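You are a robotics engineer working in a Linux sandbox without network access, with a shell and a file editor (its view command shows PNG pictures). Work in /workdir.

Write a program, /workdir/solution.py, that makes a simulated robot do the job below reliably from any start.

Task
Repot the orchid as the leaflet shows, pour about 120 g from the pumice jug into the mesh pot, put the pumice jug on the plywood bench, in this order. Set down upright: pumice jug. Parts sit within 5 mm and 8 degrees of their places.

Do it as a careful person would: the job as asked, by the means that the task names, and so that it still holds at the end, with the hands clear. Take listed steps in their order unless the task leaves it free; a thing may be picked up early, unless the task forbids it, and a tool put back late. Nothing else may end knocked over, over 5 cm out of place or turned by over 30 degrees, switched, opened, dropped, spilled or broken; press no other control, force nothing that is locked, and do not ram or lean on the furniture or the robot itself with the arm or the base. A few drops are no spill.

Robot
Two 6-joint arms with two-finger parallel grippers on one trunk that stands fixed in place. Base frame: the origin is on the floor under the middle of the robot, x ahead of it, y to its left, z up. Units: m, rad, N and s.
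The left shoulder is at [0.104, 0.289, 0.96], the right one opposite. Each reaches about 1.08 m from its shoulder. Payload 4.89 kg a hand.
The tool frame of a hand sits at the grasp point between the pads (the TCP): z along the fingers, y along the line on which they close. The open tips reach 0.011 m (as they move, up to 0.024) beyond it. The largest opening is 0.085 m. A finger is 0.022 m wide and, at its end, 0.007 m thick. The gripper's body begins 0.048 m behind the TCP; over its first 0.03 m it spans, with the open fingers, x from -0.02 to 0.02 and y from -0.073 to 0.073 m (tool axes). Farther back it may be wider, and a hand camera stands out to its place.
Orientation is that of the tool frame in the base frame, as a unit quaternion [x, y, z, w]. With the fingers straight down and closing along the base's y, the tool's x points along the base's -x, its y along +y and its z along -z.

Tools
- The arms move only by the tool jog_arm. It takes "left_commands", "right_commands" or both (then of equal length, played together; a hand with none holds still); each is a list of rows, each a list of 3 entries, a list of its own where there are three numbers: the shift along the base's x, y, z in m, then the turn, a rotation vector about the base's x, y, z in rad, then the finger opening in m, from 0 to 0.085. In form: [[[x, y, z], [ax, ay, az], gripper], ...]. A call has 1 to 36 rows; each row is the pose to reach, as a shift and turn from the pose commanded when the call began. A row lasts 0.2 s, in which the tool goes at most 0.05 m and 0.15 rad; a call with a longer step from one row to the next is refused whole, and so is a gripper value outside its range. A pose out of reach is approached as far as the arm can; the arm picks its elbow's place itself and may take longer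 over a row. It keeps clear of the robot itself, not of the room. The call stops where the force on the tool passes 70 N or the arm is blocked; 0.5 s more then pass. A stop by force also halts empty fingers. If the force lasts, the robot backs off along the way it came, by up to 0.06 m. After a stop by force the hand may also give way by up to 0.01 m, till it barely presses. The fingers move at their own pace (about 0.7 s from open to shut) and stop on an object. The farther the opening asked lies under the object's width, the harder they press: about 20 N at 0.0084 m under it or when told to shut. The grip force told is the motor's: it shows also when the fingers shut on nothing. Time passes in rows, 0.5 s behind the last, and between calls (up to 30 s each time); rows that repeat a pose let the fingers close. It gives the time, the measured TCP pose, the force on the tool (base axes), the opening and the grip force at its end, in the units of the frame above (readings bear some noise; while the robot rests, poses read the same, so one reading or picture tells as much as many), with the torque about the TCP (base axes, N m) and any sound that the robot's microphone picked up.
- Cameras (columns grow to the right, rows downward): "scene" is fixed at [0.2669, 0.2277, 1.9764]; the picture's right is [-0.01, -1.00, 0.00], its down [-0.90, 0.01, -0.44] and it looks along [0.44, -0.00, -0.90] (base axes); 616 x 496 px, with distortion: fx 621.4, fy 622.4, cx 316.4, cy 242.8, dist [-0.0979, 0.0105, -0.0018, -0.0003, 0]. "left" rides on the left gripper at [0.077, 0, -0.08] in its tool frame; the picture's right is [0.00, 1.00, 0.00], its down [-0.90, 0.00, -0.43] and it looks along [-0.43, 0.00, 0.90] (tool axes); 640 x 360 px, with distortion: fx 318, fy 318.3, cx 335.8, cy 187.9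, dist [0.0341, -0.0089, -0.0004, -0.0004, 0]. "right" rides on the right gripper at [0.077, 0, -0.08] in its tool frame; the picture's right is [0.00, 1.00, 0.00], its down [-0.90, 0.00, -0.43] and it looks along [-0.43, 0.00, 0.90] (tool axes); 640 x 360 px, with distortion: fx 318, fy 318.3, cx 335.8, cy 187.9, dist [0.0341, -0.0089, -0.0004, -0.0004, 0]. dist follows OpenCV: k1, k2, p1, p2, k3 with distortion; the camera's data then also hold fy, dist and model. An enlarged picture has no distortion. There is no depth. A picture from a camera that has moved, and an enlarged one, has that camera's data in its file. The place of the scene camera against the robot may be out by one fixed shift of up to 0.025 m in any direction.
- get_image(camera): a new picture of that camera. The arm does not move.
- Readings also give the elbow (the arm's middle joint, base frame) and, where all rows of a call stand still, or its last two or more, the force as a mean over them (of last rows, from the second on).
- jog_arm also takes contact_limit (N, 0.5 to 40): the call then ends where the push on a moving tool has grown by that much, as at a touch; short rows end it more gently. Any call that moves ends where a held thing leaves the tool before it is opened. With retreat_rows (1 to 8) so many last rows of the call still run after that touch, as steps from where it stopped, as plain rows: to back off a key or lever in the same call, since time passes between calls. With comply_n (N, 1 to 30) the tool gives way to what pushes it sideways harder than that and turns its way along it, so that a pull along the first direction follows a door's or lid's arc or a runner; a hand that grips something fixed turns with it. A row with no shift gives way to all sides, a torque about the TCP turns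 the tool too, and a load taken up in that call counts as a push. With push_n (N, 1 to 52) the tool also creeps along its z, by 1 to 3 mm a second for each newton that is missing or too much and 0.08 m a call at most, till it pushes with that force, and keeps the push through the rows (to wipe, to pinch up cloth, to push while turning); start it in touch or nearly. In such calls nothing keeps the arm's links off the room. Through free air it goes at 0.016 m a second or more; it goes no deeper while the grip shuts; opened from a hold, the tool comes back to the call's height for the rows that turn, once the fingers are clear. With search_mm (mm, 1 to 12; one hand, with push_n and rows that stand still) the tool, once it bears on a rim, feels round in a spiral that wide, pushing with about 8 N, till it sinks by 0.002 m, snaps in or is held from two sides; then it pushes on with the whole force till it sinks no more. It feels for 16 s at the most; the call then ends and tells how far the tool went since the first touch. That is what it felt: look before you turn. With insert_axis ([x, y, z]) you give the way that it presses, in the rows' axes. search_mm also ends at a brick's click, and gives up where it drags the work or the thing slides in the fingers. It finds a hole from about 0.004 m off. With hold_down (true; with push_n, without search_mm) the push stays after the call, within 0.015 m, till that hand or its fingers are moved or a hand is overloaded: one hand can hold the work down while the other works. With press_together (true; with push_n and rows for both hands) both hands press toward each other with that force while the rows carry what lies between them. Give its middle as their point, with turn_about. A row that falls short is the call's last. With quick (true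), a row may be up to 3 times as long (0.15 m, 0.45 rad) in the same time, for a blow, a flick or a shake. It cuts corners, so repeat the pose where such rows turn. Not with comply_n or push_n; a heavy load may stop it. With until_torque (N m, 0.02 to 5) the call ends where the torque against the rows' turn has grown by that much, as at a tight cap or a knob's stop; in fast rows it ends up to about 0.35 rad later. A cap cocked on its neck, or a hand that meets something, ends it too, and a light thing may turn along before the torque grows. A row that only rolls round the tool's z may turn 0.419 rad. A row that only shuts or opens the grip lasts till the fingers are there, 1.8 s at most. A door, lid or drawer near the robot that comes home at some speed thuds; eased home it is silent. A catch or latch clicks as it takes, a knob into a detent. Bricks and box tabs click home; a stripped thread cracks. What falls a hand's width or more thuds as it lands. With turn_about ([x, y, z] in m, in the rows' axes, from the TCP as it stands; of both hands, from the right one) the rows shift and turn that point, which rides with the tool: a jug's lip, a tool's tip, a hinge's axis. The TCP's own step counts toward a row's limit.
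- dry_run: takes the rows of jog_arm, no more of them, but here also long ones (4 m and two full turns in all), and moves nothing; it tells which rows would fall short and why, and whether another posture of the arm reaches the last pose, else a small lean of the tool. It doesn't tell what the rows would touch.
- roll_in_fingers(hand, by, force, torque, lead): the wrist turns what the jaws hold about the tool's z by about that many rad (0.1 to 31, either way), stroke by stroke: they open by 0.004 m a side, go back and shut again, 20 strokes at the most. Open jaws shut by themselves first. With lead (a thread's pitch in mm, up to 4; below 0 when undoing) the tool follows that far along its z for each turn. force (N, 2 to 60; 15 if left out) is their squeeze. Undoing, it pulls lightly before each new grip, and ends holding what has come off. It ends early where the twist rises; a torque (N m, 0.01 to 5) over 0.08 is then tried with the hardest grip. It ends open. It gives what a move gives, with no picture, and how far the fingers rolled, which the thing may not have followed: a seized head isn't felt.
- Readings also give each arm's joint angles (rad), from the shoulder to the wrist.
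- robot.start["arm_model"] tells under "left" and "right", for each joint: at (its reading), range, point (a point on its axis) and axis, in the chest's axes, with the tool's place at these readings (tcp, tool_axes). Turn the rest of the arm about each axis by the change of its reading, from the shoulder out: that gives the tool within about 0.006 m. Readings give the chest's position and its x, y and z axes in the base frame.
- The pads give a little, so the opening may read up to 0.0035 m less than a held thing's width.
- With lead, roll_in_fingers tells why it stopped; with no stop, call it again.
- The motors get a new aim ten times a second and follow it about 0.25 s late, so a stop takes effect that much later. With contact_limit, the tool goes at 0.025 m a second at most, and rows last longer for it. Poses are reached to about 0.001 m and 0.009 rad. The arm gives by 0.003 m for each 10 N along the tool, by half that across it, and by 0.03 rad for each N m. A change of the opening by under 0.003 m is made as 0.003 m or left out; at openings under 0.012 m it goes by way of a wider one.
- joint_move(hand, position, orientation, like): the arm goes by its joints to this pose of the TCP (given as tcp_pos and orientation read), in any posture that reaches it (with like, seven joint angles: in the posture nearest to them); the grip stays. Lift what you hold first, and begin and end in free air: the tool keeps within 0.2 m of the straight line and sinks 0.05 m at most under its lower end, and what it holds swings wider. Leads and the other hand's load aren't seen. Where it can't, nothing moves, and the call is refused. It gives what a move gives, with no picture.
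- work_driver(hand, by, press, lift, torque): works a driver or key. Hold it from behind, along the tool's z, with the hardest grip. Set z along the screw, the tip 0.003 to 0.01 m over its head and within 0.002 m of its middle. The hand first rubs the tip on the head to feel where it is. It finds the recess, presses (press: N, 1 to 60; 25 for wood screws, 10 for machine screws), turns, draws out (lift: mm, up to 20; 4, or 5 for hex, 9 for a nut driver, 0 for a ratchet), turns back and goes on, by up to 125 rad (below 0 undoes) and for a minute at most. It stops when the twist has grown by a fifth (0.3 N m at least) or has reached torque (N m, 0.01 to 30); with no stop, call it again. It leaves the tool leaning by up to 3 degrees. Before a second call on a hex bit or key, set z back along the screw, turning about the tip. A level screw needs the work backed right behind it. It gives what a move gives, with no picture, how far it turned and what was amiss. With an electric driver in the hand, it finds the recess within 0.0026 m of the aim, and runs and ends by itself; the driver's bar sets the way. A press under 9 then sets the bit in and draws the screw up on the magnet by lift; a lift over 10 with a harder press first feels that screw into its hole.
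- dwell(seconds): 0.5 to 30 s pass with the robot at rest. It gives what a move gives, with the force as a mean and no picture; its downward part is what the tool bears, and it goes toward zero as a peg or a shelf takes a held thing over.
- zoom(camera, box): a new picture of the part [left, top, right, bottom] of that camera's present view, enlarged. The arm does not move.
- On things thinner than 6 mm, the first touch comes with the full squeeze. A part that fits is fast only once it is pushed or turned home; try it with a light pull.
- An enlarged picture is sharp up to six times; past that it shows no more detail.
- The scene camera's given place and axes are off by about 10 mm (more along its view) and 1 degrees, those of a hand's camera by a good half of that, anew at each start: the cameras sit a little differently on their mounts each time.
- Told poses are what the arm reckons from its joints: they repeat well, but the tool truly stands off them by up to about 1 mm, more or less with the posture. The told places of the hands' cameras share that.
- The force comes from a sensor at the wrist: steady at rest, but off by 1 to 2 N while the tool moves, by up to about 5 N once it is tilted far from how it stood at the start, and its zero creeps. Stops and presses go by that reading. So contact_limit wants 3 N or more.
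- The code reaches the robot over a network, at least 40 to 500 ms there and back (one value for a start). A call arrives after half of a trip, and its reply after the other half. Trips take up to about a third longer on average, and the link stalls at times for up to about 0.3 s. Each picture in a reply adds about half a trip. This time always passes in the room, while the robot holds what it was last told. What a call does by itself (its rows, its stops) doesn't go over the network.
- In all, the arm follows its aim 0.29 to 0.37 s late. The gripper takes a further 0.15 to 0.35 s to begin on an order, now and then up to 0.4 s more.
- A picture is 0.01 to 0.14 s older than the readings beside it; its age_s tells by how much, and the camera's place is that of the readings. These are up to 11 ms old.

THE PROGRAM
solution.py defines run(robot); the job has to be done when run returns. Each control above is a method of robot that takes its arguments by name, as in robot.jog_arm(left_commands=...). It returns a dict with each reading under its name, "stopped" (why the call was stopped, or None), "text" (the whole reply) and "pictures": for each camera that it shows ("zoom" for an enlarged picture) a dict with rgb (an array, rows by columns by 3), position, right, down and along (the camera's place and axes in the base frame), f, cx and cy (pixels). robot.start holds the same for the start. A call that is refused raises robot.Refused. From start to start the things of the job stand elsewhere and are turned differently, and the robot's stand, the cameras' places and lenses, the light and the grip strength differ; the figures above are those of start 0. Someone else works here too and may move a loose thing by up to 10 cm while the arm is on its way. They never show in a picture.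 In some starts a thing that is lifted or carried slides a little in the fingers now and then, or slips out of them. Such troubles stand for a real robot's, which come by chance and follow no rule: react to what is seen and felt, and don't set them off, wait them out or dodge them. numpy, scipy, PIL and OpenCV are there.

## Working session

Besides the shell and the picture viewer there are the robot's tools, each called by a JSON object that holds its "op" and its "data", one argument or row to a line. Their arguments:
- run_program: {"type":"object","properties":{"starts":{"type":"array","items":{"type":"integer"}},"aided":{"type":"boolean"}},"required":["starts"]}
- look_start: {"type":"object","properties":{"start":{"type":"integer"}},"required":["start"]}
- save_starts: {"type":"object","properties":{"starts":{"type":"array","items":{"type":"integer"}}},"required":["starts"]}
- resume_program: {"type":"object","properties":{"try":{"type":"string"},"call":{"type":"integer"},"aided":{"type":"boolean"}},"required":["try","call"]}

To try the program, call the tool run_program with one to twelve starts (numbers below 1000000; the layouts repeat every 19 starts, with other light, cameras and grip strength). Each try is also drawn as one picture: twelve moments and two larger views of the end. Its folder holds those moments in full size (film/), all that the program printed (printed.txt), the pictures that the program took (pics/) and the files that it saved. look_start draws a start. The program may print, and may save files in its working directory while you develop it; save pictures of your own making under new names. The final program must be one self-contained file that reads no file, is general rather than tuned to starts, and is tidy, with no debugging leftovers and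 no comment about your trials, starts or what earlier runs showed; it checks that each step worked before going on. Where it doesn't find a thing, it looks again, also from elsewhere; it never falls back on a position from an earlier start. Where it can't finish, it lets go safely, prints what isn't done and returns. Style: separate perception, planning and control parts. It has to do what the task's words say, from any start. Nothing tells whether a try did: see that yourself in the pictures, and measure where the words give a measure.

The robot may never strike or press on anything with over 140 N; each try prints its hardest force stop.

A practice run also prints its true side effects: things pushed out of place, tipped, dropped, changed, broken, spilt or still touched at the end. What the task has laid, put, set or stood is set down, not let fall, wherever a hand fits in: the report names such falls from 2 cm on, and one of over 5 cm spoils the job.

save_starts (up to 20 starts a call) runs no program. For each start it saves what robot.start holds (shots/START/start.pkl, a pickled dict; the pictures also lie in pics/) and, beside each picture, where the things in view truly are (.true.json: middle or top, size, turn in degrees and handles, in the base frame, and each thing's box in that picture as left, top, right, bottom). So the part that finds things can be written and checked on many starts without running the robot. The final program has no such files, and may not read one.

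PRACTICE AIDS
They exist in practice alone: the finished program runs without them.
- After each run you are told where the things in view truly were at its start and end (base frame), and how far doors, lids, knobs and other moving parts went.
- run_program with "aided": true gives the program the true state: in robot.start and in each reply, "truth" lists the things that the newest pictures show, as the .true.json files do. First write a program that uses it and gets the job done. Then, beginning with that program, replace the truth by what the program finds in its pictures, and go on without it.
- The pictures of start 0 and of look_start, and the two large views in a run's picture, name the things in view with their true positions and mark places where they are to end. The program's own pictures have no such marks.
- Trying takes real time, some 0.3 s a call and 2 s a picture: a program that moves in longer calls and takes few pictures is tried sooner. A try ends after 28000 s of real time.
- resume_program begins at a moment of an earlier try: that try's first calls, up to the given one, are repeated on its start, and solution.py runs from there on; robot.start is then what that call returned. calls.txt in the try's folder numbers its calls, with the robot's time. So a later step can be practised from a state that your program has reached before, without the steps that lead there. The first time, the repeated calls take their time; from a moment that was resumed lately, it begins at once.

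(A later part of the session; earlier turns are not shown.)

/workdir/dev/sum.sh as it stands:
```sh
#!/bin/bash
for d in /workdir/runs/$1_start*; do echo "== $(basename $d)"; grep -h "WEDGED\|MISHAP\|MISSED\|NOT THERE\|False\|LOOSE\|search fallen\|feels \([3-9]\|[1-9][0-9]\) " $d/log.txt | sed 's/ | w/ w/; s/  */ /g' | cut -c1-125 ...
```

{"op": "run_program", "data": {
  "starts": [216,176,207,219,224,220]
}}

```text
start 216: the program ran to its end; ended at 906 s after 293 calls; force stops 0; side effects: none; picture: runs/059_start216/film.png
truly, at the start (base frame, m): pot riser middle [0.528, 0.074, 0.75], turned -95.0 degrees; mesh pot middle [0.685, -0.109, 0.793], turned -75.0 degrees; air cone middle [0.626, 0.027, 0.764], turned -89.0 degrees; potbound orchid middle [0.733, 0.372, 0.869], turned -122.0 degrees; green cane middle [0.538, 0.349, 0.846], turned -90.0 degrees; water level gauge middle [0.535, 0.301, 0.791], turned -90.0 degrees; yellow name tag middle [0.536, 0.251, 0.791], turned -90.0 degrees; pumice jug middle [0.454, -0.132, 0.803], turned -119.0 degrees; plywood bench top [0.76, -0.179, 0.74], turned -90.0 degrees; green riser middle [0.55, -0.306, 0.807], turned -90.0 degrees; red riser middle [0.55, -0.254, 0.784], turned -90.0 degrees; blue riser middle [0.55, -0.358, 0.799], turned -90.0 degrees; yellow mist nozzle middle [0.68, -0.244, 0.755], turned -90.0 degrees; yellow riser middle [0.55, -0.41, 0.792], turned -90.0 degrees; glazed cover pot middle [0.68, 0.161, 0.798], turned -90.0 degrees; green mist nozzle middle [0.68, -0.299, 0.755], turned -90.0 degrees
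truly, at the end (base frame, m): mesh pot middle [0.68, 0.164, 0.821], turned -92.0 degrees; potbound orchid middle [0.684, 0.167, 0.902], turned -92.0 degrees; green cane middle [0.727, 0.162, 0.932], turned -90.0 degrees; water level gauge middle [0.658, 0.124, 0.877], turned -92.0 degrees; yellow name tag middle [0.659, 0.205, 0.887], turned -154.0 degrees; pumice jug middle [0.548, -0.055, 0.803], turned 132.0 degrees; plywood bench top [0.76, -0.179, 0.74], turned -90.0 degrees; blue riser middle [0.55, -0.358, 0.799], turned -90.0 degrees; yellow riser middle [0.55, -0.41, 0.792], turned -90.0 degrees; green riser middle [0.55, -0.306, 0.807], turned -90.0 degrees; pressure gauge middle [0.55, -0.462, 0.771], turned -90.0 degrees; red riser middle [0.55, -0.254, 0.784], turned -90.0 degrees
Done; about 120 g were poured.

start 176: the program ran to its end; ended at 985 s after 332 calls; force stops 0; side effects: none; picture: runs/059_start176/film.png
truly, at the start (base frame, m): pot riser middle [0.55, -0.034, 0.75], turned 100.0 degrees; mesh pot middle [0.784, -0.007, 0.793], turned -177.0 degrees; air cone middle [0.647, 0.148, 0.764], turned -56.0 degrees; potbound orchid middle [0.736, 0.34, 0.869], turned -72.0 degrees; green cane middle [0.638, 0.349, 0.846], turned -90.0 degrees; water level gauge middle [0.635, 0.301, 0.791], turned -90.0 degrees; yellow name tag middle [0.636, 0.251, 0.791], turned -90.0 degrees; pumice jug middle [0.735, -0.147, 0.803], turned 6.0 degrees; plywood bench top [0.86, -0.179, 0.74], turned -90.0 degrees; green riser middle [0.65, -0.306, 0.807], turned -90.0 degrees; red riser middle [0.65, -0.254, 0.784], turned -90.0 degrees; blue riser middle [0.65, -0.358, 0.799], turned -90.0 degrees; yellow riser middle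 [0.65, -0.41, 0.792], turned -90.0 degrees
truly, at the end (base frame, m): mesh pot middle [0.778, 0.161, 0.821], turned -91.0 degrees; potbound orchid middle [0.781, 0.167, 0.902], turned -91.0 degrees; green cane middle [0.825, 0.16, 0.932], turned -91.0 degrees; water level gauge middle [0.756, 0.121, 0.877], turned -91.0 degrees; yellow name tag middle [0.756, 0.202, 0.887], turned -153.0 degrees; pumice jug middle [0.586, -0.149, 0.803], turned 160.0 degrees; plywood bench top [0.86, -0.179, 0.74], turned -90.0 degrees; blue riser middle [0.65, -0.358, 0.799], turned -90.0 degrees; yellow riser middle [0.65, -0.41, 0.792], turned -90.0 degrees; green riser middle [0.65, -0.306, 0.807], turned -90.0 degrees; pressure gauge middle [0.65, -0.462, 0.771], turned -90.0 degrees; red riser middle [0.65, -0.254, 0.784], turned -90.0 degrees
Done; about 120 g were poured.

start 207: the program ran to its end; ended at 612 s after 157 calls; force stops 0; side effects: none; picture: runs/059_start207/film.png
truly, at the start (base frame, m): pot riser middle [0.572, 0.082, 0.75], turned -126.0 degrees; mesh pot middle [0.885, -0.053, 0.793], turned 168.0 degrees; air cone middle [0.747, -0.11, 0.764], turned 18.0 degrees; potbound orchid middle [0.703, 0.374, 0.869], turned -112.0 degrees; green cane middle [0.588, 0.349, 0.846], turned -90.0 degrees; water level gauge middle [0.585, 0.301, 0.791], turned -90.0 degrees; yellow name tag middle [0.586, 0.251, 0.791], turned -90.0 degrees; pumice jug middle [0.565, -0.144, 0.803], turned 31.0 degrees; plywood bench top [0.81, -0.179, 0.74], turned -90.0 degrees; green riser middle [0.6, -0.306, 0.807], turned -90.0 degrees; red riser middle [0.6, -0.254, 0.784], turned -90.0 degrees; blue riser middle [0.6, -0.358, 0.799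], turned -90.0 degrees; outgrown clear pot middle [0.701, 0.37, 0.776], turned -112.0 degrees; yellow riser middle [0.6, -0.41, 0.792], turned -90.0 degrees; yellow mist nozzle middle [0.73, -0.244, 0.755], turned -90.0 degrees; glazed cover pot middle [0.73, 0.161, 0.798], turned -90.0 degrees
truly, at the end (base frame, m): mesh pot middle [0.731, 0.161, 0.821], turned -89.0 degrees; air cone middle [0.648, -0.115, 0.764], turned 18.0 degrees; potbound orchid middle [0.703, 0.374, 0.869], turned -112.0 degrees; green cane middle [0.588, 0.349, 0.846], turned -90.0 degrees; water level gauge middle [0.585, 0.301, 0.791], turned -90.0 degrees; pumice jug middle [0.565, -0.144, 0.803], turned 31.0 degrees; plywood bench top [0.81, -0.179, 0.74], turned -90.0 degrees; blue riser middle [0.6, -0.358, 0.799], turned -90.0 degrees; yellow riser middle [0.6, -0.41, 0.792], turned -90.0 degrees; green riser middle [0.6, -0.306, 0.807], turned -90.0 degrees; pressure gauge middle [0.6, -0.462, 0.771], turned -90.0 degrees; red riser middle [0.6, -0.254, 0.784], turned -90.0 degrees
While placing the air cone: there is no way to carry the air cone.
While placing the air cone: there is no way to carry the air cone.
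While placing the air cone: there is no way to carry the air cone.
While placing the air cone: there is no way to carry the air cone.
Not done: placing the air cone, placing the orchid, placing the cane, placing the gauge, placing the name tag, pouring the pumice, setting the jug down

start 219: the program ran to its end; ended at 818 s after 244 calls; force stops 0; side effects: none; picture: runs/059_start219/film.png
truly, at the start (base frame, m): pot riser middle [0.616, 0.078, 0.75], turned -89.0 degrees; mesh pot middle [0.823, 0.034, 0.793], turned 90.0 degrees; air cone middle [0.548, 0.403, 0.764], turned -74.0 degrees; potbound orchid middle [0.716, 0.42, 0.869], turned -73.0 degrees; green cane middle [0.638, 0.399, 0.846], turned -90.0 degrees; water level gauge middle [0.635, 0.351, 0.791], turned -90.0 degrees; yellow name tag middle [0.636, 0.301, 0.791], turned -90.0 degrees; pumice jug middle [0.627, -0.059, 0.803], turned 73.0 degrees; plywood bench top [0.86, -0.129, 0.74], turned -90.0 degrees; green riser middle [0.65, -0.256, 0.807], turned -90.0 degrees; red riser middle [0.65, -0.204, 0.784], turned -90.0 degrees; blue riser middle [0.65, -0.308, 0.799], turned -90.0 degrees; yellow riser middle [0.65, -0.36, 0.792], turned -90.0 degrees
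truly, at the end (base frame, m): mesh pot middle [0.78, 0.212, 0.821], turned -90.0 degrees; potbound orchid middle [0.783, 0.217, 0.902], turned -90.0 degrees; green cane middle [0.827, 0.212, 0.932], turned -98.0 degrees; water level gauge middle [0.759, 0.172, 0.877], turned -79.0 degrees; yellow name tag middle [0.758, 0.253, 0.887], turned -152.0 degrees; pumice jug middle [0.592, -0.097, 0.803], turned 135.0 degrees; plywood bench top [0.86, -0.129, 0.74], turned -90.0 degrees; yellow riser middle [0.65, -0.36, 0.792], turned -90.0 degrees; blue riser middle [0.65, -0.308, 0.799], turned -90.0 degrees; green riser middle [0.65, -0.256, 0.807], turned -90.0 degrees
Done; about 120 g were poured.

start 224: the program ran to its end; ended at 1072 s after 351 calls; force stops 0; side effects: none; picture: runs/059_start224/film.png
truly, at the start (base frame, m): pot riser middle [0.677, 0.228, 0.75], turned -95.0 degrees; mesh pot middle [0.846, 0.064, 0.793], turned 105.0 degrees; air cone middle [0.741, 0.429, 0.764], turned 47.0 degrees; potbound orchid middle [0.834, 0.5, 0.869], turned -99.0 degrees; green cane middle [0.688, 0.449, 0.846], turned -90.0 degrees; water level gauge middle [0.685, 0.401, 0.791], turned -90.0 degrees; yellow name tag middle [0.686, 0.351, 0.791], turned -90.0 degrees; pumice jug middle [0.676, -0.045, 0.803], turned -150.0 degrees; plywood bench top [0.91, -0.079, 0.74], turned -90.0 degrees; green riser middle [0.7, -0.206, 0.807], turned -90.0 degrees
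truly, at the end (base frame, m): mesh pot middle [0.83, 0.261, 0.821], turned -89.0 degrees; potbound orchid middle [0.833, 0.266, 0.902], turned -90.0 degrees; green cane middle [0.878, 0.262, 0.932], turned -103.0 degrees; water level gauge middle [0.81, 0.22, 0.877], turned -89.0 degrees; yellow name tag middle [0.807, 0.303, 0.887], turned -151.0 degrees; pumice jug middle [0.658, -0.057, 0.803], turned 170.0 degrees; plywood bench top [0.91, -0.079, 0.74], turned -90.0 degrees; yellow riser middle [0.7, -0.31, 0.792], turned -90.0 degrees; pressure gauge middle [0.7, -0.362, 0.771], turned -90.0 degrees; blue riser middle [0.7, -0.258, 0.799], turned -90.0 degrees; nozzle strainer middle [0.7, -0.439, 0.759], turned -90.0 degrees
While placing the riser: the riser is not in the hand.
Done; about 118 g were poured.

start 220: the program ran to its end; ended at 834 s after 283 calls; force stops 0; side effects: none; picture: runs/059_start220/film.png
truly, at the start (base frame, m): pot riser middle [0.649, -0.006, 0.75], turned 52.0 degrees; mesh pot middle [0.802, 0.0, 0.793], turned -4.0 degrees; air cone middle [0.617, 0.156, 0.764], turned 55.0 degrees; potbound orchid middle [0.736, 0.392, 0.869], turned -122.0 degrees; green cane middle [0.638, 0.348, 0.846], turned -90.0 degrees; water level gauge middle [0.635, 0.301, 0.791], turned -90.0 degrees; yellow name tag middle [0.636, 0.251, 0.791], turned -90.0 degrees; pumice jug middle [0.618, -0.142, 0.803], turned 177.0 degrees; plywood bench top [0.86, -0.179, 0.74], turned -90.0 degrees; green riser middle [0.65, -0.306, 0.807], turned -90.0 degrees; red riser middle [0.65, -0.254, 0.784], turned -90.0 degrees; blue riser middle [0.65, -0.358, 0.799], turned -90.0 degrees
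truly, at the end (base frame, m): mesh pot middle [0.78, 0.161, 0.821], turned -89.0 degrees; potbound orchid middle [0.782, 0.168, 0.902], turned -90.0 degrees; green cane middle [0.829, 0.16, 0.932], turned -95.0 degrees; water level gauge middle [0.759, 0.121, 0.877], turned -90.0 degrees; yellow name tag middle [0.757, 0.202, 0.887], turned -151.0 degrees; pumice jug middle [0.618, -0.142, 0.803], turned 177.0 degrees; plywood bench top [0.86, -0.179, 0.74], turned -90.0 degrees; blue riser middle [0.65, -0.358, 0.799], turned -90.0 degrees; yellow riser middle [0.65, -0.41, 0.792], turned -90.0 degrees; green riser middle [0.65, -0.306, 0.807], turned -90.0 degrees; pressure gauge middle [0.65, -0.462, 0.771], turned -90.0 degrees; red riser middle [0.65, -0.254, 0.784], turned -90.0 degrees
Done; about 118 g were poured.
```

```bash
cd /workdir && wc -l src/* && dev/sum.sh 059 && tail -60 runs/059_start207/log.txt
```

```text
  140 src/a_geometry.py
  192 src/b_kit.py
  526 src/c_perception.py
  382 src/d_planning.py
   73 src/e_control.py
  508 src/f_job.py
 1821 total
== 059_start176
 784 jug slid [7.2 8.4] swing -8.4 su 0.55 tilt 87.7 LOOSE
0.0 T9 68.7 T5 95.5 T3 98.9 T2 106.3 T2 119.6 
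== 059_start207
 254 NOT THERE air cone [746.9 -108.9 739.0] yaw 14.0 tilt 0.0 0.00
 263 MISSED air cone [746.9 -108.9 739.0] yaw 14.0 tilt 0.0 su 0.00 0.00 0.00
 271 MISSED air cone [746.9 -108.9 739.0] yaw 14.0 tilt 0.0 su 0.00 0.00 0.00
 369 MISHAP there is no way to carry the air cone w 0.022 [646.2 -116.6 819.4] yaw -15.9 tilt 179.8 None
 445 MISHAP there is no way to carry the air cone w 0.0236 [646.7 -116.7 820.1] yaw 159.9 tilt 179.9 None
 510 MISHAP there is no way to carry the air cone w 0.0224 [646.7 -115.6 819.7] yaw 160.0 tilt 179.7 None
 583 MISHAP there is no way to carry the air cone w 0.0224 [645.2 -114.6 819.8] yaw -1.0 tilt 179.7 None

== 059_start216
0.0 T9 98.1 T2 115.0 T1 114.6 T1 119.8 
== 059_start219
0.0 T9 120.2 
== 059_start220
0.0 T9 90.2 T3 99.2 T2 114.8 T1 117.7 
== 059_start224
 171 MISHAP the riser is not in the hand w 0.0 [692.8 216.5 773.9] yaw -35.3 tilt 166.9 None
 187 MISSED riser [677.1 228.0 738.7] yaw 24.9 tilt 0.0 su 0.18 0.21 0.19
 192 MISSED riser [677.1 228.0 738.7] yaw 24.9 tilt 0.0 su 0.15 0.22 0.19
 419 NOT THERE orchid [831.2 497.6 740.6] yaw -98.7 tilt 0.7 0.44
 888 jug slid [7.9 6.3] swing -9.4 su 0.69 tilt 0.6 LOOSE
0.0 T9 85.9 T4 110.7 T1 106.3 T2 117.6 
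   38 search cover pot [726.2 161.6 738.6] yaw 0.0 tilt 0.0 su 0.23
   38 search riser [570.9 81.9 725.5] yaw 54.1 tilt 0.0 su 0.36
   38 search mesh pot [886.4 -57.3 726.1] yaw -102.0 tilt 0.0 su 0.49
   38 search orchid [703.4 375.0 734.8] yaw -111.7 tilt 1.4 su 0.46
   38 search pumice jug [546.2 -156.6 732.3] yaw 31.3 tilt 0.0 su 0.46
   38 search air cone [746.5 -112.4 730.1] yaw 8.0 tilt 0.0 su 0.82
   38 search cane [583.2 352.9 737.1] yaw 8.0 tilt 2.1 su 0.85
   38 search name tag [582.1 251.6 737.4] yaw -179.3 tilt 1.5 su 0.84
  124 mount [ 8.  -1.4 -9.5] [-7.5 -1.1  4.9] edges [468.  532.  739.5] cover [729.5 161.6 739.5] yaw 0.0 tilt 0.0
  139 align [ 1.3  0.7 -2.1] [-2.   0.6 -0.6] 0.81 0.86 0.80 0.82 0.80 0.82
  152 look riser [571.9 83.0 738.3] yaw 54.4 tilt 0.0 su 0.83
  165   took riser w 0.0027 F 37.1 tool [560.8 66.9 803.9] yaw -125.4 tilt 167.1
  169   held riser [-1.2  0.1  1.5] ang 0.6 su 0.86
  179   lowered riser feels 2 [ 0.4  0.  -1.4] tilt 0
  189 look riser [729.4 162.0 747.3] yaw 29.8 tilt 0.0 su 0.85 SEAT [ 0.4  0.1 -0.1] -0.2 0.09 True
  195 look mesh pot [884.6 -52.4 739.1] yaw -102.4 tilt 0.0 su 0.85
  214   took mesh pot w 0.0027 F 36.4 tool [822.5 -55.3 884.5] yaw 92.4 tilt 171.0
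  223   held mesh pot [-2.1  0.3  1.3] ang 1.3 su 0.78
  232   lowered mesh pot feels 2 [ 0.2 -0.4  0.4] tilt 0
  240 look mesh pot [730.7 161.8 767.2] yaw 0.8 tilt 0.0 su 0.84 SEAT [ 1.2  0.2 -0.3] 0.8 0.38 True
  245 look air cone [746.9 -108.9 739.0] yaw 14.0 tilt 0.0 su 0.98
  254 NOT THERE air cone [746.9 -108.9 739.0] yaw 14.0 tilt 0.0 0.00
  263 MISSED air cone [746.9 -108.9 739.0] yaw 14.0 tilt 0.0 su 0.00 0.00 0.00
  271 MISSED air cone [746.9 -108.9 739.0] yaw 14.0 tilt 0.0 su 0.00 0.00 0.00
  307 search air cone [647.0 -116.9 739.5] yaw 14.0 tilt 0.0 su 0.88
  318 look air cone [647.3 -116.9 739.9] yaw 13.9 tilt 0.0 su 1.00
  369   took air cone w 0.022 F 35.9 tool [646.2 -116.6 819.4] yaw -15.9 tilt 179.8
  369 MISHAP there is no way to carry the air cone | w 0.022 [646.2 -116.6 819.4] yaw -15.9 tilt 179.8 None
  378   held air cone [-1.3  0.1 -2.2] ang 0.8 su 0.76
  383   lowered air cone feels 2 [-0.5 -0.2  0. ] tilt 0
  402 look air cone [647.1 -116.7 740.1] yaw 10.0 tilt 0.0 su 0.98
  445   took air cone w 0.0236 F 7.6 tool [646.7 -116.7 820.1] yaw 159.9 tilt 179.9
  445 MISHAP there is no way to carry the air cone | w 0.0236 [646.7 -116.7 820.1] yaw 159.9 tilt 179.9 None
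  451   held air cone [ 1.1 -0.6 -2. ] ang 0.8 su 0.77
  457   lowered air cone feels 2 [-0.4  0.3  0.1] tilt 0
  467 look air cone [646.9 -116.1 740.3] yaw 10.0 tilt 0.0 su 1.00
  510   took air cone w 0.0224 F 36.7 tool [646.7 -115.6 819.7] yaw 160.0 tilt 179.7
  510 MISHAP there is no way to carry the air cone | w 0.0224 [646.7 -115.6 819.7] yaw 160.0 tilt 179.7 None
  516   held air cone [ 1.2 -1.  -3.1] ang 0.5 su 0.76
  522   lowered air cone feels 2 [ 0.6  0.4 -2.7] tilt 0
  532 look air cone [646.0 -114.5 740.2] yaw 14.0 tilt 0.0 su 1.00
  583   took air cone w 0.0224 F 39.4 tool [645.2 -114.6 819.8] yaw -1.0 tilt 179.7
  583 MISHAP there is no way to carry the air cone | w 0.0224 [645.2 -114.6 819.8] yaw -1.0 tilt 179.7 None
  586   held air cone [-1.3 -0.4 -3.5] ang 1.1 su 0.80
  592   lowered air cone feels 2 [-0.2  0.1 -2.8] tilt 0
```

```bash
cd /workdir && cat src/e_control.py
```

```text
# ======================================================================================
# Control
# ======================================================================================

class Arm:
    """One arm with its gripper and camera. Rows count from the pose last commanded, so that is kept."""

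    def __init__(self, robot, side):
        self.robot, self.side, self.reading = robot, side, robot.start
        self.aim, self.opening = self.pose(), 0.085
        self.kinematics, self.camera = Kinematics(robot.start, side), Camera()
        self.finder = View(robot.start["pictures"][side], self.camera)
        self.lens = inv(self.pose()) @ self.finder.told

    def pose(self):
        swing = Rotation.from_quat(self.reading[f"{self.side}_orientation"]).as_rotvec()
        return rigid(self.reading[f"{self.side}_tcp_pos"], swing)

    def width(self):
        return self.reading[f"{self.side}_grip_width"]

    def holds(self, part):
        return self.opening == part.squeeze and part.held[0] <= self.width() <= part.held[1]

    def play(self, poses, **options):
        """One row for each pose; False if the arm was stopped or fell short."""
        for first in range(0, len(poses), 36):
            batch = poses[first:first + 36]
            rows = [[(spot(pose) - spot(self.aim)).tolist(), rotvec(self.aim, pose).tolist(),
                     self.opening] for pose in batch]
            try:
                self.reading = self.robot.jog_arm(**{f"{self.side}_commands": rows}, **options)
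            except self.robot.Refused as refusal:
                raise Failed(f"a move was refused: {refusal}") from refusal
            self.aim = batch[-1]
            if self.reading["stopped"] or norm(spot(self.pose()) - spot(self.aim)) > 0.006:
                self.aim = self.pose()
                return False
        return True

    def follow(self, poses, step=0.04, angle=4.8, **options):
        return self.play(resample([self.aim, *poses], step, angle) + [poses[-1]], **options)

    def travel(self, poses, angle=4.8):
        """Follows poses through free air."""
        if not self.follow(poses, angle=angle):
            raise Failed(f"the arm did not get through ({self.reading['stopped'] or 'it fell short'})")

    def feel(self, poses, step=0.005):
        """Follows poses slowly; False if it touched something on the way."""
        return self.follow(poses, step, contact_limit=4)

    def grip(self, opening):
        self.opening = opening
        self.play([self.aim] * 3)

    def let_go(self, opening):
        """Opens the fingers, and eases them back if they are wedged in something."""
        before = self.width()
        self.grip(opening)
        if self.width() < opening - 0.002:
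            self.grip((before + self.width()) / 2)

    def picture(self, points=None):
        """A picture from the hand's camera, enlarged to the points if there are any."""
        if points is None:
            picture = self.robot.get_image(camera=self.side)["pictures"][self.side]
        else:
            self.finder.told = self.pose() @ self.lens
            picture = self.robot.zoom(camera=self.side, box=self.finder.box(points))["pictures"]["zoom"]
        return View(picture, self.camera, finger_corners(self.pose(), self.width()))
```

```bash
cd /workdir && cat src/d_planning.py
```

```text
# ======================================================================================
# Planning
# ======================================================================================

FAR = 0.03
TRUNK = 0.2
SHOULDERS = np.array([0.18, 0.55, 0.93])
ARM_RADIUS = 0.044
OVERHANG = 0.06
STEEPEST, ROCK = 98, 40
ROCKING = ROCK * np.interp(range(23), (0, 5, 6, 16, 17, 22), (0, 1, 1, -1, -1, 0))


@lru_cache(maxsize=None)
def hand_spheres(opening):
    """Rows of (x, y, z, radius) in the tool frame that cover the gripper and its camera."""
    half = opening / 2
    tip = finger_tip(opening)
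    swing = 0.8 * (1 - opening / 0.085) - 0.12
    knuckle = (0.0306 + 0.0317 * np.cos(swing), -0.0835 + 0.0317 * np.sin(swing))
    joint = (half + 0.0255, tip - 0.051)
    bars = (((half + 0.0035, tip - 0.0035), (half + 0.0035, tip - 0.0035), 0.0075, 0.0035),
            ((half + 0.0035, tip - 0.0035), (half + 0.0035, tip - 0.0035), 0.0, 0.0035),
            ((half + 0.0055, tip - 0.012), (half + 0.0065, tip - 0.036), 0.005, 0.0055),
            ((half + 0.015, tip - 0.046), joint, 0.007, 0.007),
            (joint, knuckle, 0.007, 0.007),
            ((half + 0.0075, tip - 0.0445), (0.0132, -0.0775), 0.013, 0.0065))
    rows = {(x, side * y, z, radius) for start, end, offset, radius in bars
            for y, z in line(start, end, 0.013) for x in (offset, -offset) for side in (1, -1)}
    body = [(0, y, -0.068, 0.02) for y in (-0.015, 0.015)]
    body += [(0, 0, -z, 0.041) for z in np.arange(0.1, 0.22, 0.025)]
    body += [(0.083, 0, -0.092, 0.021), (0.052, 0, -0.1, 0.016), (-0.044, 0, -0.095, 0.021)]
    return np.array(sorted(rows) + body)


class Kinematics:
    """Closed-form postures of one arm, elbow up; the right arm mirrors the left."""

    def __init__(self, start, side):
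        model = start["arm_model"][side]
        point, axis = np.array(model["point"]), np.array(model["axis"])
        self.base = np.array(start["chest position"]) + point[0]
        self.mirror = np.array([1, 1 if side == "left" else -1, 1])
        self.limits = np.delete(np.array(model["range"]), 2, axis=0)
        across = axis[1]
        self.upper, self.lower = (norm(np.cross(point[b] - point[a], across))
                                  for a, b in ((1, 3), (3, 4)))
        self.offset = abs((point[5] - point[0]) @ across)
        self.wrist = abs((point[6] - point[4]) @ axis[5])
        self.hand = abs((np.array(model["tcp"]) - point[5]) @ axis[6])

    def solve(self, poses):
        """Joint angles, spare reach (negative: none) and spheres on the arm, for each pose."""
        tool_x, tool_z = poses[..., :3, 0] * self.mirror, poses[..., :3, 2] * self.mirror
        centre = (spot(poses) - self.base) * self.mirror - self.hand * tool_z
        aside = np.clip(self.offset / norm(centre[..., :2], axis=-1), 0, 1)
        swing = np.arctan2(centre[..., 1], centre[..., 0]) + np.arcsin(aside)
        out = np.stack([np.cos(swing), np.sin(swing), 0 * swing], -1)
        across = np.cross(Z, out)
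        dot = lambda a, b: np.sum(a * b, -1)
        pitch = np.arctan2(dot(tool_z, out), -tool_z[..., 2])
        link = out * np.cos(pitch)[..., None] + Z * np.sin(pitch)[..., None]
        wrist = centre - self.wrist * link + self.offset * across
        span = norm(wrist, axis=-1)
        bend = np.arccos(np.clip((span ** 2 - self.upper ** 2 - self.lower ** 2)
                                 / (2 * self.upper * self.lower), -1, 1))
        raised = np.arctan2(dot(wrist, out), wrist[..., 2]) - np.arctan2(
            self.lower * np.sin(bend), self.upper + self.lower * np.cos(bend))
        side = np.arcsin(np.clip(dot(tool_z, across), -1, 1))
        roll = np.arctan2(dot(np.cross(link, tool_x), tool_z), -dot(link, tool_x))
        joints = np.stack([-swing, raised, bend, raised + bend + pitch, np.pi / 2 + side, roll], -1)
        slack = np.minimum(joints - self.limits[:, 0], self.limits[:, 1] - joints).min(-1)
        spare = np.min([self.upper + self.lower - 0.004 - span, (slack - 0.05) / 5,
                        (1.15 - abs(side)) / 5, (raised + 0.5) / 5], axis=0)
        elbow = self.upper * (out * np.sin(raised)[..., None] + Z * np.cos(raised)[..., None])
        balls = [centre - 0.02 * tool_z] + [centre - way * link for way in (-0.012, 0.05, 0.112)]
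        balls += [wrist + way * across for way in (-0.12, -0.075, -0.03, 0.02)]
        balls += [wrist + share * (elbow - wrist) for share in np.linspace(0.1, 1, 9)]
        return joints, spare, np.stack(balls, -2) * self.mirror + self.base


class Space:
    """What stands in the way: surface points, the bench top and the robot's own body."""

    def __init__(self, arm, bench, clouds, give=0.0):
        self.arm, self.bench, self.give = arm, bench, give      # the latter: how far things may be brushed
        self.tree = cKDTree(np.vstack(clouds))

    def gaps(self, points, radii, bench=True):
        gap = self.tree.query(points, distance_upper_bound=FAR + np.max(radii))[0] - radii + self.give
        if bench:
            below = np.maximum(points[..., 2] - self.bench[2], 0)
            before = np.maximum(self.bench[0] - points[..., 0], 0)
            beside = self.bench[1] + OVERHANG - points[..., 1]
            gap = np.minimum(gap, np.minimum(np.hypot(below, before), beside) - radii)
        return gap.min(-1, initial=FAR)

    def clearance(self, poses, opening, load=None):
        """Least distance of the hand, the arm and a load from everything else, for each pose."""
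        hand = hand_spheres(opening)
        points, arm = apply(poses, hand[:, :3]), self.arm.solve(poses)[2]
        gap = np.minimum(self.gaps(points, hand[:, 3]), self.gaps(arm, ARM_RADIUS))
        bulk = points[..., -10:, None, :] - arm[..., None, 7:13, :]
        gap = np.minimum(gap, norm(bulk, axis=-1).min((-1, -2)) - 0.095)
        body = np.minimum(norm(arm[..., :2], axis=-1) - TRUNK, norm(np.maximum(abs(arm) - SHOULDERS, 0), axis=-1))
        gap = np.minimum(gap, body[..., :12].min(-1) - ARM_RADIUS)
        if load is not None:
            gap = np.minimum(gap, self.gaps(apply(poses, load), 0.004))
        return gap

    def strain(self, paths):
        """Cost of reaching along each path: infinite where the arm cannot follow it."""
        joints, spare, _ = self.arm.solve(paths)
        jump = abs(np.diff(joints, axis=-2)).max((-1, -2), initial=0)
        least = spare.min(-1)
        return np.where((least < 0) | (jump > 1), np.inf, np.maximum(0, 1 - least / 0.03) ** 2)

    def price(self, paths, opening, least=0.001):
        """Cost of short ways close to things: their strain, and more the tighter they are."""
        cost = self.strain(paths)
        able = np.isfinite(cost)
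        if able.any():
            gap = self.clearance(paths[able], opening).min(-1)
            cost[able] += np.where(gap < least, np.inf, 4 * np.maximum(0, 1 - gap / 0.015) ** 2)
        return cost

    def attitude(self, pose):
        """A tool orientation as its swing from straight down and its yaw, unwound as the wrist is."""
        axis = np.cross(-Z, pose[:3, 2])
        swing = axis / max(norm(axis), 1e-9) * np.arccos(np.clip(-pose[2, 2], -1, 1))
        facing = bearing(spot(pose) - self.arm.base)
        middle = facing + np.degrees(self.arm.solve(pose)[0][5]) * self.arm.mirror[1]
        return np.r_[swing, middle + wrap(yaw_of(rigid(rotvec=-swing) @ pose @ DOWN) - middle)]

    def path(self, stops, attitudes, pivot):
        """Poses that take the pivot, a point in the tool frame, straight from stop to stop."""
        rows = np.c_[stops, attitudes]
        scale = np.array([0.015] * 3 + [0.08] * 3 + [4.5])
        rows = np.vstack([np.linspace(a, b, 1 + max(1, int(norm((b - a) / scale))), endpoint=False)
                          for a, b in zip(rows, rows[1:])] + [rows[-1]])
        poses = np.tile(np.eye(4), (len(rows), 1, 1))
        poses[:, :3, :3] = (Rotation.from_rotvec(rows[:, 3:6]) * Rotation.from_rotvec(
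            np.radians(rows[:, 6:]) * Z)).as_matrix() @ DOWN[:3, :3]
        poses[:, :3, 3] = rows[:, :3] - poses[:, :3, :3] @ pivot
        return poses

    def route(self, start, end, opening, load=None, pivot=np.zeros(3)):
        """The cheapest of a family of paths that go up, across and down; None if all are blocked."""
        a, b = apply(start, pivot), apply(end, pivot)
        if load is not None:
            room = self.gaps(apply(start, load)[:, None], 0.004)
            load = load if room.min() > 0 else load[room > 0.02]        # where it touches already, it may brush
        first, last = self.attitude(start), self.attitude(end)
        ends = self.clearance(np.array([start, end]), opening, load)
        aside = toward(bearing(b - a) + 90)
        options = [(norm(b - a), 0, np.array([a, a, (a + b) / 2, b, b]))]
        for rise, pull, bow, share in product((0, 0.03, 0.06, 0.1, 0.15, 0.2, 0.27), (0, 0.05, 0.12, 0.22),
                                              (0, 0.06, -0.06, 0.13, -0.13), (0, 0.4)):
            top = max(a[2], b[2]) + rise
            up, over = [np.r_[p[:2], top] - pull * toward(bearing(p - self.arm.base)) for p in (a, b)]
            stops = np.array([a, up, (up + over) / 2 + bow * aside, over, b])
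            length = norm(np.diff(stops, axis=0), axis=1).sum()
            options.append((length + 0.1 * share + abs(bow), share, stops))
        best, cheapest = None, np.inf
        for length, share, stops in sorted(options, key=lambda option: option[0]):
            if length >= cheapest:
                break
            poses = self.path(stops, [first + (last - first) * part
                                      for part in (0, share, 0.5, 1 - share, 1)], pivot)
            if not np.isfinite(self.strain(poses[3:])):
                continue
            away = [norm(spot(poses) + poses[:, :3, :3] @ pivot - stop, axis=1) for stop in (a, b)]
            wish = np.min([np.full(len(poses), FAR)] + [gap + way / 2 for gap, way in zip(ends, away)], 0)
            gap = self.clearance(poses, opening, load)
            cost = length + 40 * np.maximum(0, wish - gap).max()
            if (gap > np.minimum(wish - 0.002, 0.008)).all() and cost < cheapest:
                best, cheapest = poses, cost
        return best


def viewpoints(space, blockers, camera, target, distance, heading, slant, spin=0, used=()):
    """Tool poses that aim the hand's camera at target, the nearest to the wish first.

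    The camera looks toward heading, slant away from straight down, and is rolled by spin.
    It keeps out of line with the camera places already used, so that the views add to each other."""
    overhead = turn(Z, -90) @ DOWN
    changes = np.array(list(product((0, 20, -20, 45, -45, 80, -80, 110, -110), (0, 10, -10, 20, 30),
                                    (0, 40, -40, 90, -90), (0, 0.05))))
    eyes = np.array([at(target, heading + swing) @ turn(Y, -slant - tip)
                     @ at((distance + back) * Z, spin + roll) @ overhead
                     for swing, tip, roll, back in changes])
    tools = eyes @ inv(camera)
    sight = target + (spot(eyes) - target)[:, None] * np.linspace(0.1, 1, 19)[:, None]
    cost = (abs(changes) @ [1 / 40, 1 / 15, 1 / 90, 8] + space.price(tools[:, None], 0.085, 0.02)
            + 6 * (1 - blockers.gaps(sight, 0.0, bench=False) / FAR))
    for eye in used:
        cost += 12 * np.maximum(0, np.cos(2 * np.radians(heading + changes[:, 0] - bearing(target - eye))))
    return [tools[k] for k in np.argsort(cost)[:8] if np.isfinite(cost[k])]


@dataclass
class Transfer:
    """Tool poses for moving a thing: in to the grip, up, down into its place, and away."""
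    part: Part
    held: np.ndarray      # the thing in the tool frame
    goal: np.ndarray
    approach: np.ndarray
    lift: np.ndarray
    entry: np.ndarray
    retreat: np.ndarray

    def undone(self):
        """The transfer that takes the thing back to where it stood."""
        return replace(self, goal=self.lift[0] @ self.held, entry=self.lift[::-1], retreat=self.approach[::-1])

    def regripped(self, held):
        """The transfer for a thing that sits in the hand otherwise than planned."""
        change = self.held @ inv(held)
        return Transfer(self.part, held, self.goal, *(
            path @ change for path in (self.approach, self.lift, self.entry, self.retreat)))


def leaning(poses, moves, axis, angles):
    """Paths on which poses move straight by a vector, while they lean about their own origin."""
    shares = np.linspace(0, 1, 7)
    paths = np.array([turn(axis, angle) for angle in np.interp(shares, (0, 1), angles)])
    paths = paths @ poses[..., None, :, :]
    paths[..., :3, 3] = spot(poses)[..., None, :] + moves[..., None, :] * shares[:, None]
    return paths


def plan_end(space, part, pose, height, opening):
    """For each turn and grasp of a thing at pose: the cost, the hand's way out, and its way up."""
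    turns = np.array([turn(Z, angle) for angle in range(0, 360, part.period)])
    tools = turns[:, None] @ np.array([grasp.tool for grasp in part.grasps])
    backs = np.array([grasp.back for grasp in part.grasps]) @ (pose @ turns)[:, :3, :3].transpose(0, 2, 1)
    axis = toward(bearing(space.arm.base - spot(pose)) + 90)
    itself = Space(space.arm, space.bench, [apply(pose, part.surface)])
    best = np.full(tools.shape[:2], np.inf)
    outs, ups = np.zeros((2, *best.shape, 7, 4, 4))
    for lean in part.leans:
        up = leaning(pose, height * Z, axis, lean) @ tools[:, :, None]
        out = leaning(up[:, :, 0], backs, axis, (0, lean[1] - lean[0]))
        cost = space.price(out, opening) + space.price(up, part.held[1]) + sum(lean) / 8
        able = np.isfinite(cost)
        if able.any():
            cost[able] += np.where(itself.clearance(out[able], opening).min(-1) < -0.004, np.inf, 0)
        better = cost < best
        best[better], outs[better], ups[better] = cost[better], out[better], up[better]
    return best, outs, ups


def plan_transfers(space, part, pose, goals):
    """Yields ways to move a thing to one of the (pose, cost) goals, the cheapest first."""
    taking, approaches, lifts = plan_end(space, part, pose, part.lift, part.opening)
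    taking += [grasp.cost for grasp in part.grasps]
    able = np.flatnonzero(np.isfinite(taking).any(0))
    taken, found = replace(part, grasps=[part.grasps[k] for k in able]), []
    for goal, extra in goals if len(able) else ():
        placing, retreats, entries = plan_end(space, taken, goal, part.entry, part.release)
        for first, (last, column) in product(range(len(taking)), np.argwhere(np.isfinite(placing))):
            k, spin = able[column], (last - first) * part.period
            swing = abs(wrap(yaw_of(goal) + spin - yaw_of(pose)))
            found.append((taking[first, k] + placing[last, column] + extra + swing / 300, first, k,
                          goal @ turn(Z, spin), entries[last, column], retreats[last, column]))
    offered = Counter()
    for cost, first, k, goal, up, out in sorted(found, key=lambda row: row[0]):
        offered[k] += 1
        if np.isfinite(cost) and offered[k] <= 3:
            yield Transfer(part, inv(turn(Z, first * part.period) @ part.grasps[k].tool), goal,
                           approaches[first, k][::-1], lifts[first, k], up[::-1], out)


def load_points(part, held):
    """A sparse cover of a held thing, in the tool frame."""
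    _, first = np.unique(np.round(part.surface / 0.012), axis=0, return_index=True)
    return apply(held, part.surface[first])


def free_places(space, part, cover):
    """Places with room all round on the bench in front of the cover pot, each with a cost for tightness."""
    places = np.array([[space.bench[0] + x, cover[1, 3] + y, space.bench[2]]
                       for x in (0.09, 0.115, 0.14, 0.18, 0.22) for y in np.arange(-0.32, 0.05, 0.03)])
    room = space.tree.query(places + 0.02 * Z)[0] - np.percentile(norm(part.surface[:, :2], axis=1), 75)
    return [(place, 40 * max(0, 0.05 - gap)) for place, gap in zip(places, room) if gap > 0.03]


def bench_goals(space, part, seat, yaws):
    """Goals for standing a thing on the bench, where it is within easy reach."""
    near = np.array([space.bench[0] + 0.15, seat[1, 3] - 0.1, space.bench[2]])
    places = sorted(free_places(space, part, seat), key=lambda pair: pair[1] + 3 * norm(pair[0] - near))
    return [(at(place - part.surface[:, 2].min() * Z, yaw), cost) for place, cost in places[:3]
            for yaw in (yaws if part.period == 360 else yaws[:1])]


def detours(space, part, pose, seat):
    """Goals on the way for a thing that cannot be taken to its seat in one go."""
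    if part == MESH:
        yield [(seat @ turn(Z, angle), abs(angle) / 100) for angle in (30, -30, 60, -60, 100, -100)]
    if part not in RODS:
        yield bench_goals(space, part, seat, yaw_of(pose) + np.array([0, 50, -50]))


def lying_goals(space, part, pose, seat):
    """Goals for laying a fallen thing down in the open, with its top toward the arm."""
    middle, low = apply(pose, part.height / 2 * Z), apply(pose, part.surface)[:, 2].min()
    goals = []
    for (place, cost), aside in product(free_places(space, part, seat), (0, 60, -60)):
        swing = bearing(space.arm.base - place) + aside - bearing(pose[:3, 2])
        goal = at(place + (middle[2] - low) * Z, swing) @ at(-middle) @ pose
        room = space.gaps(apply(goal, part.surface), 0.0, bench=False)
        if room > 0.02 and apply(goal, part.surface)[:, 0].min() > space.bench[0] and norm(place - middle) > 0.05:
            goals.append((goal, cost + abs(aside) / 100))
    return sorted(goals, key=lambda pair: pair[1])[:4]


def rescues(space, part, pose, seat, home):
    """Handlings and goals for a fallen thing: upright on the bench or in its hole, or else to a roomier place."""
    if part in RODS:
        upright = [(at(apply(home, 0.015 * Z) - 0.015 * Z, yaw_of(home)), 0)]
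    else:
        upright = bench_goals(space, part, seat, range(0, 360, 45))
    for goals in (upright, [(seat, 0)], lying_goals(space, part, pose, seat)):
        yield from product((part, *PICKED_UP.get(part, ())), [goals])


def tipped(pot, tilt, roll):
    """The jug tipped over the gap in front of the orchid, and rolled about its own axis."""
    lip = spot(pot) + [-0.046, -0.004, MESH_HEIGHT + np.interp(tilt, (45, 65, 85), (0.045, 0.028, 0.012))]
    return at(lip) @ turn(Y, tilt) @ at([-JUG_RIM, 0, -JUG_HEIGHT]) @ turn(Z, roll)


def pouring_roll(space, pot, tool):
    """The cost of a whole pour with the tool at that place on the jug, and the best mean roll for it."""
    rolls = np.arange(150, 211, 10)
    stages = [(45, 0), (60, 0), (80, 0), (80, ROCK), (STEEPEST, ROCK), (STEEPEST, 0), (STEEPEST, -ROCK), (80, -ROCK)]
    jugs = np.array([[tipped(pot, tilt, roll + rock) for tilt, rock in stages] for roll in rolls])
    return min(zip(space.price(jugs @ tool, 0.012) + abs(rolls - 180) / 20, rolls))


def pouring_jug(space, pot):
    """The jug with those grasps of its handle with which the arm can go through a pour."""
    grasps = [replace(grasp, cost=pouring_roll(space, pot, grasp.tool)[0]) for grasp in JUG_BY_HANDLE.grasps]
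    if all(np.isinf(grasp.cost) for grasp in grasps):
        raise Failed("there is no room to pour")
    return replace(JUG_BY_HANDLE, grasps=[grasp for grasp in grasps if np.isfinite(grasp.cost)])


def taking_cost(space, part, pose):
    return np.min(plan_end(space, part, pose, part.lift, part.opening)[0] + [grasp.cost for grasp in part.grasps])


def jug_stations(space, jug, cover):
    """Poses of the jug in which its handle can be taken for pouring, the best first."""
    stations = []
    for (place, cost), aside in product(free_places(space, jug, cover), (-40, -20, 0, 20, 40)):
        station = at(place, bearing(space.arm.base - place) + aside)
        stations.append((station, cost + abs(aside) / 80 + taking_cost(space, jug, station)))
    return sorted((station for station in stations if np.isfinite(station[1])), key=lambda pair: pair[1])[:8]


def pouring_tilts(level, missing):
    """The tilts for a round of pouring: a full jug is eased in, and the last grams come a few at a time."""
    count = round(np.interp(missing, (5, 12, 22, 34, 60, 120), (1, 1.5, 2.5, 3.5, 6, 9.4)))
    tilt = np.interp(level - missing / 2 / GRAMS_A_METRE, (0.012, 0.03), (96.5, 93))
    return np.minimum(tilt, np.interp(level, (0.045, 0.07), (93, 87), left=tilt) + 2 * np.arange(count))


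def levelled(space, plan, held):
    """The transfer for a jug that has swung in the hand: it comes down as nearly upright as there is room for."""
    middle = at(apply(held, JUG_HEIGHT / 2 * Z))
    for share in (0, 1 / 3, 2 / 3, 1):
        way = plan.regripped(middle @ rigid(rotvec=share * rotvec(held, plan.held)) @ inv(middle) @ held)
        if np.isfinite(space.price(np.array([way.entry, way.retreat]), plan.part.release)).all():
            break
    return replace(way, held=held)


def swayed(jug, angle):
    """The jug leant to one side, about the grip on its handle."""
    return jug @ at(HANDLE_CORNER) @ turn(X, angle) @ at(-HANDLE_CORNER)
```

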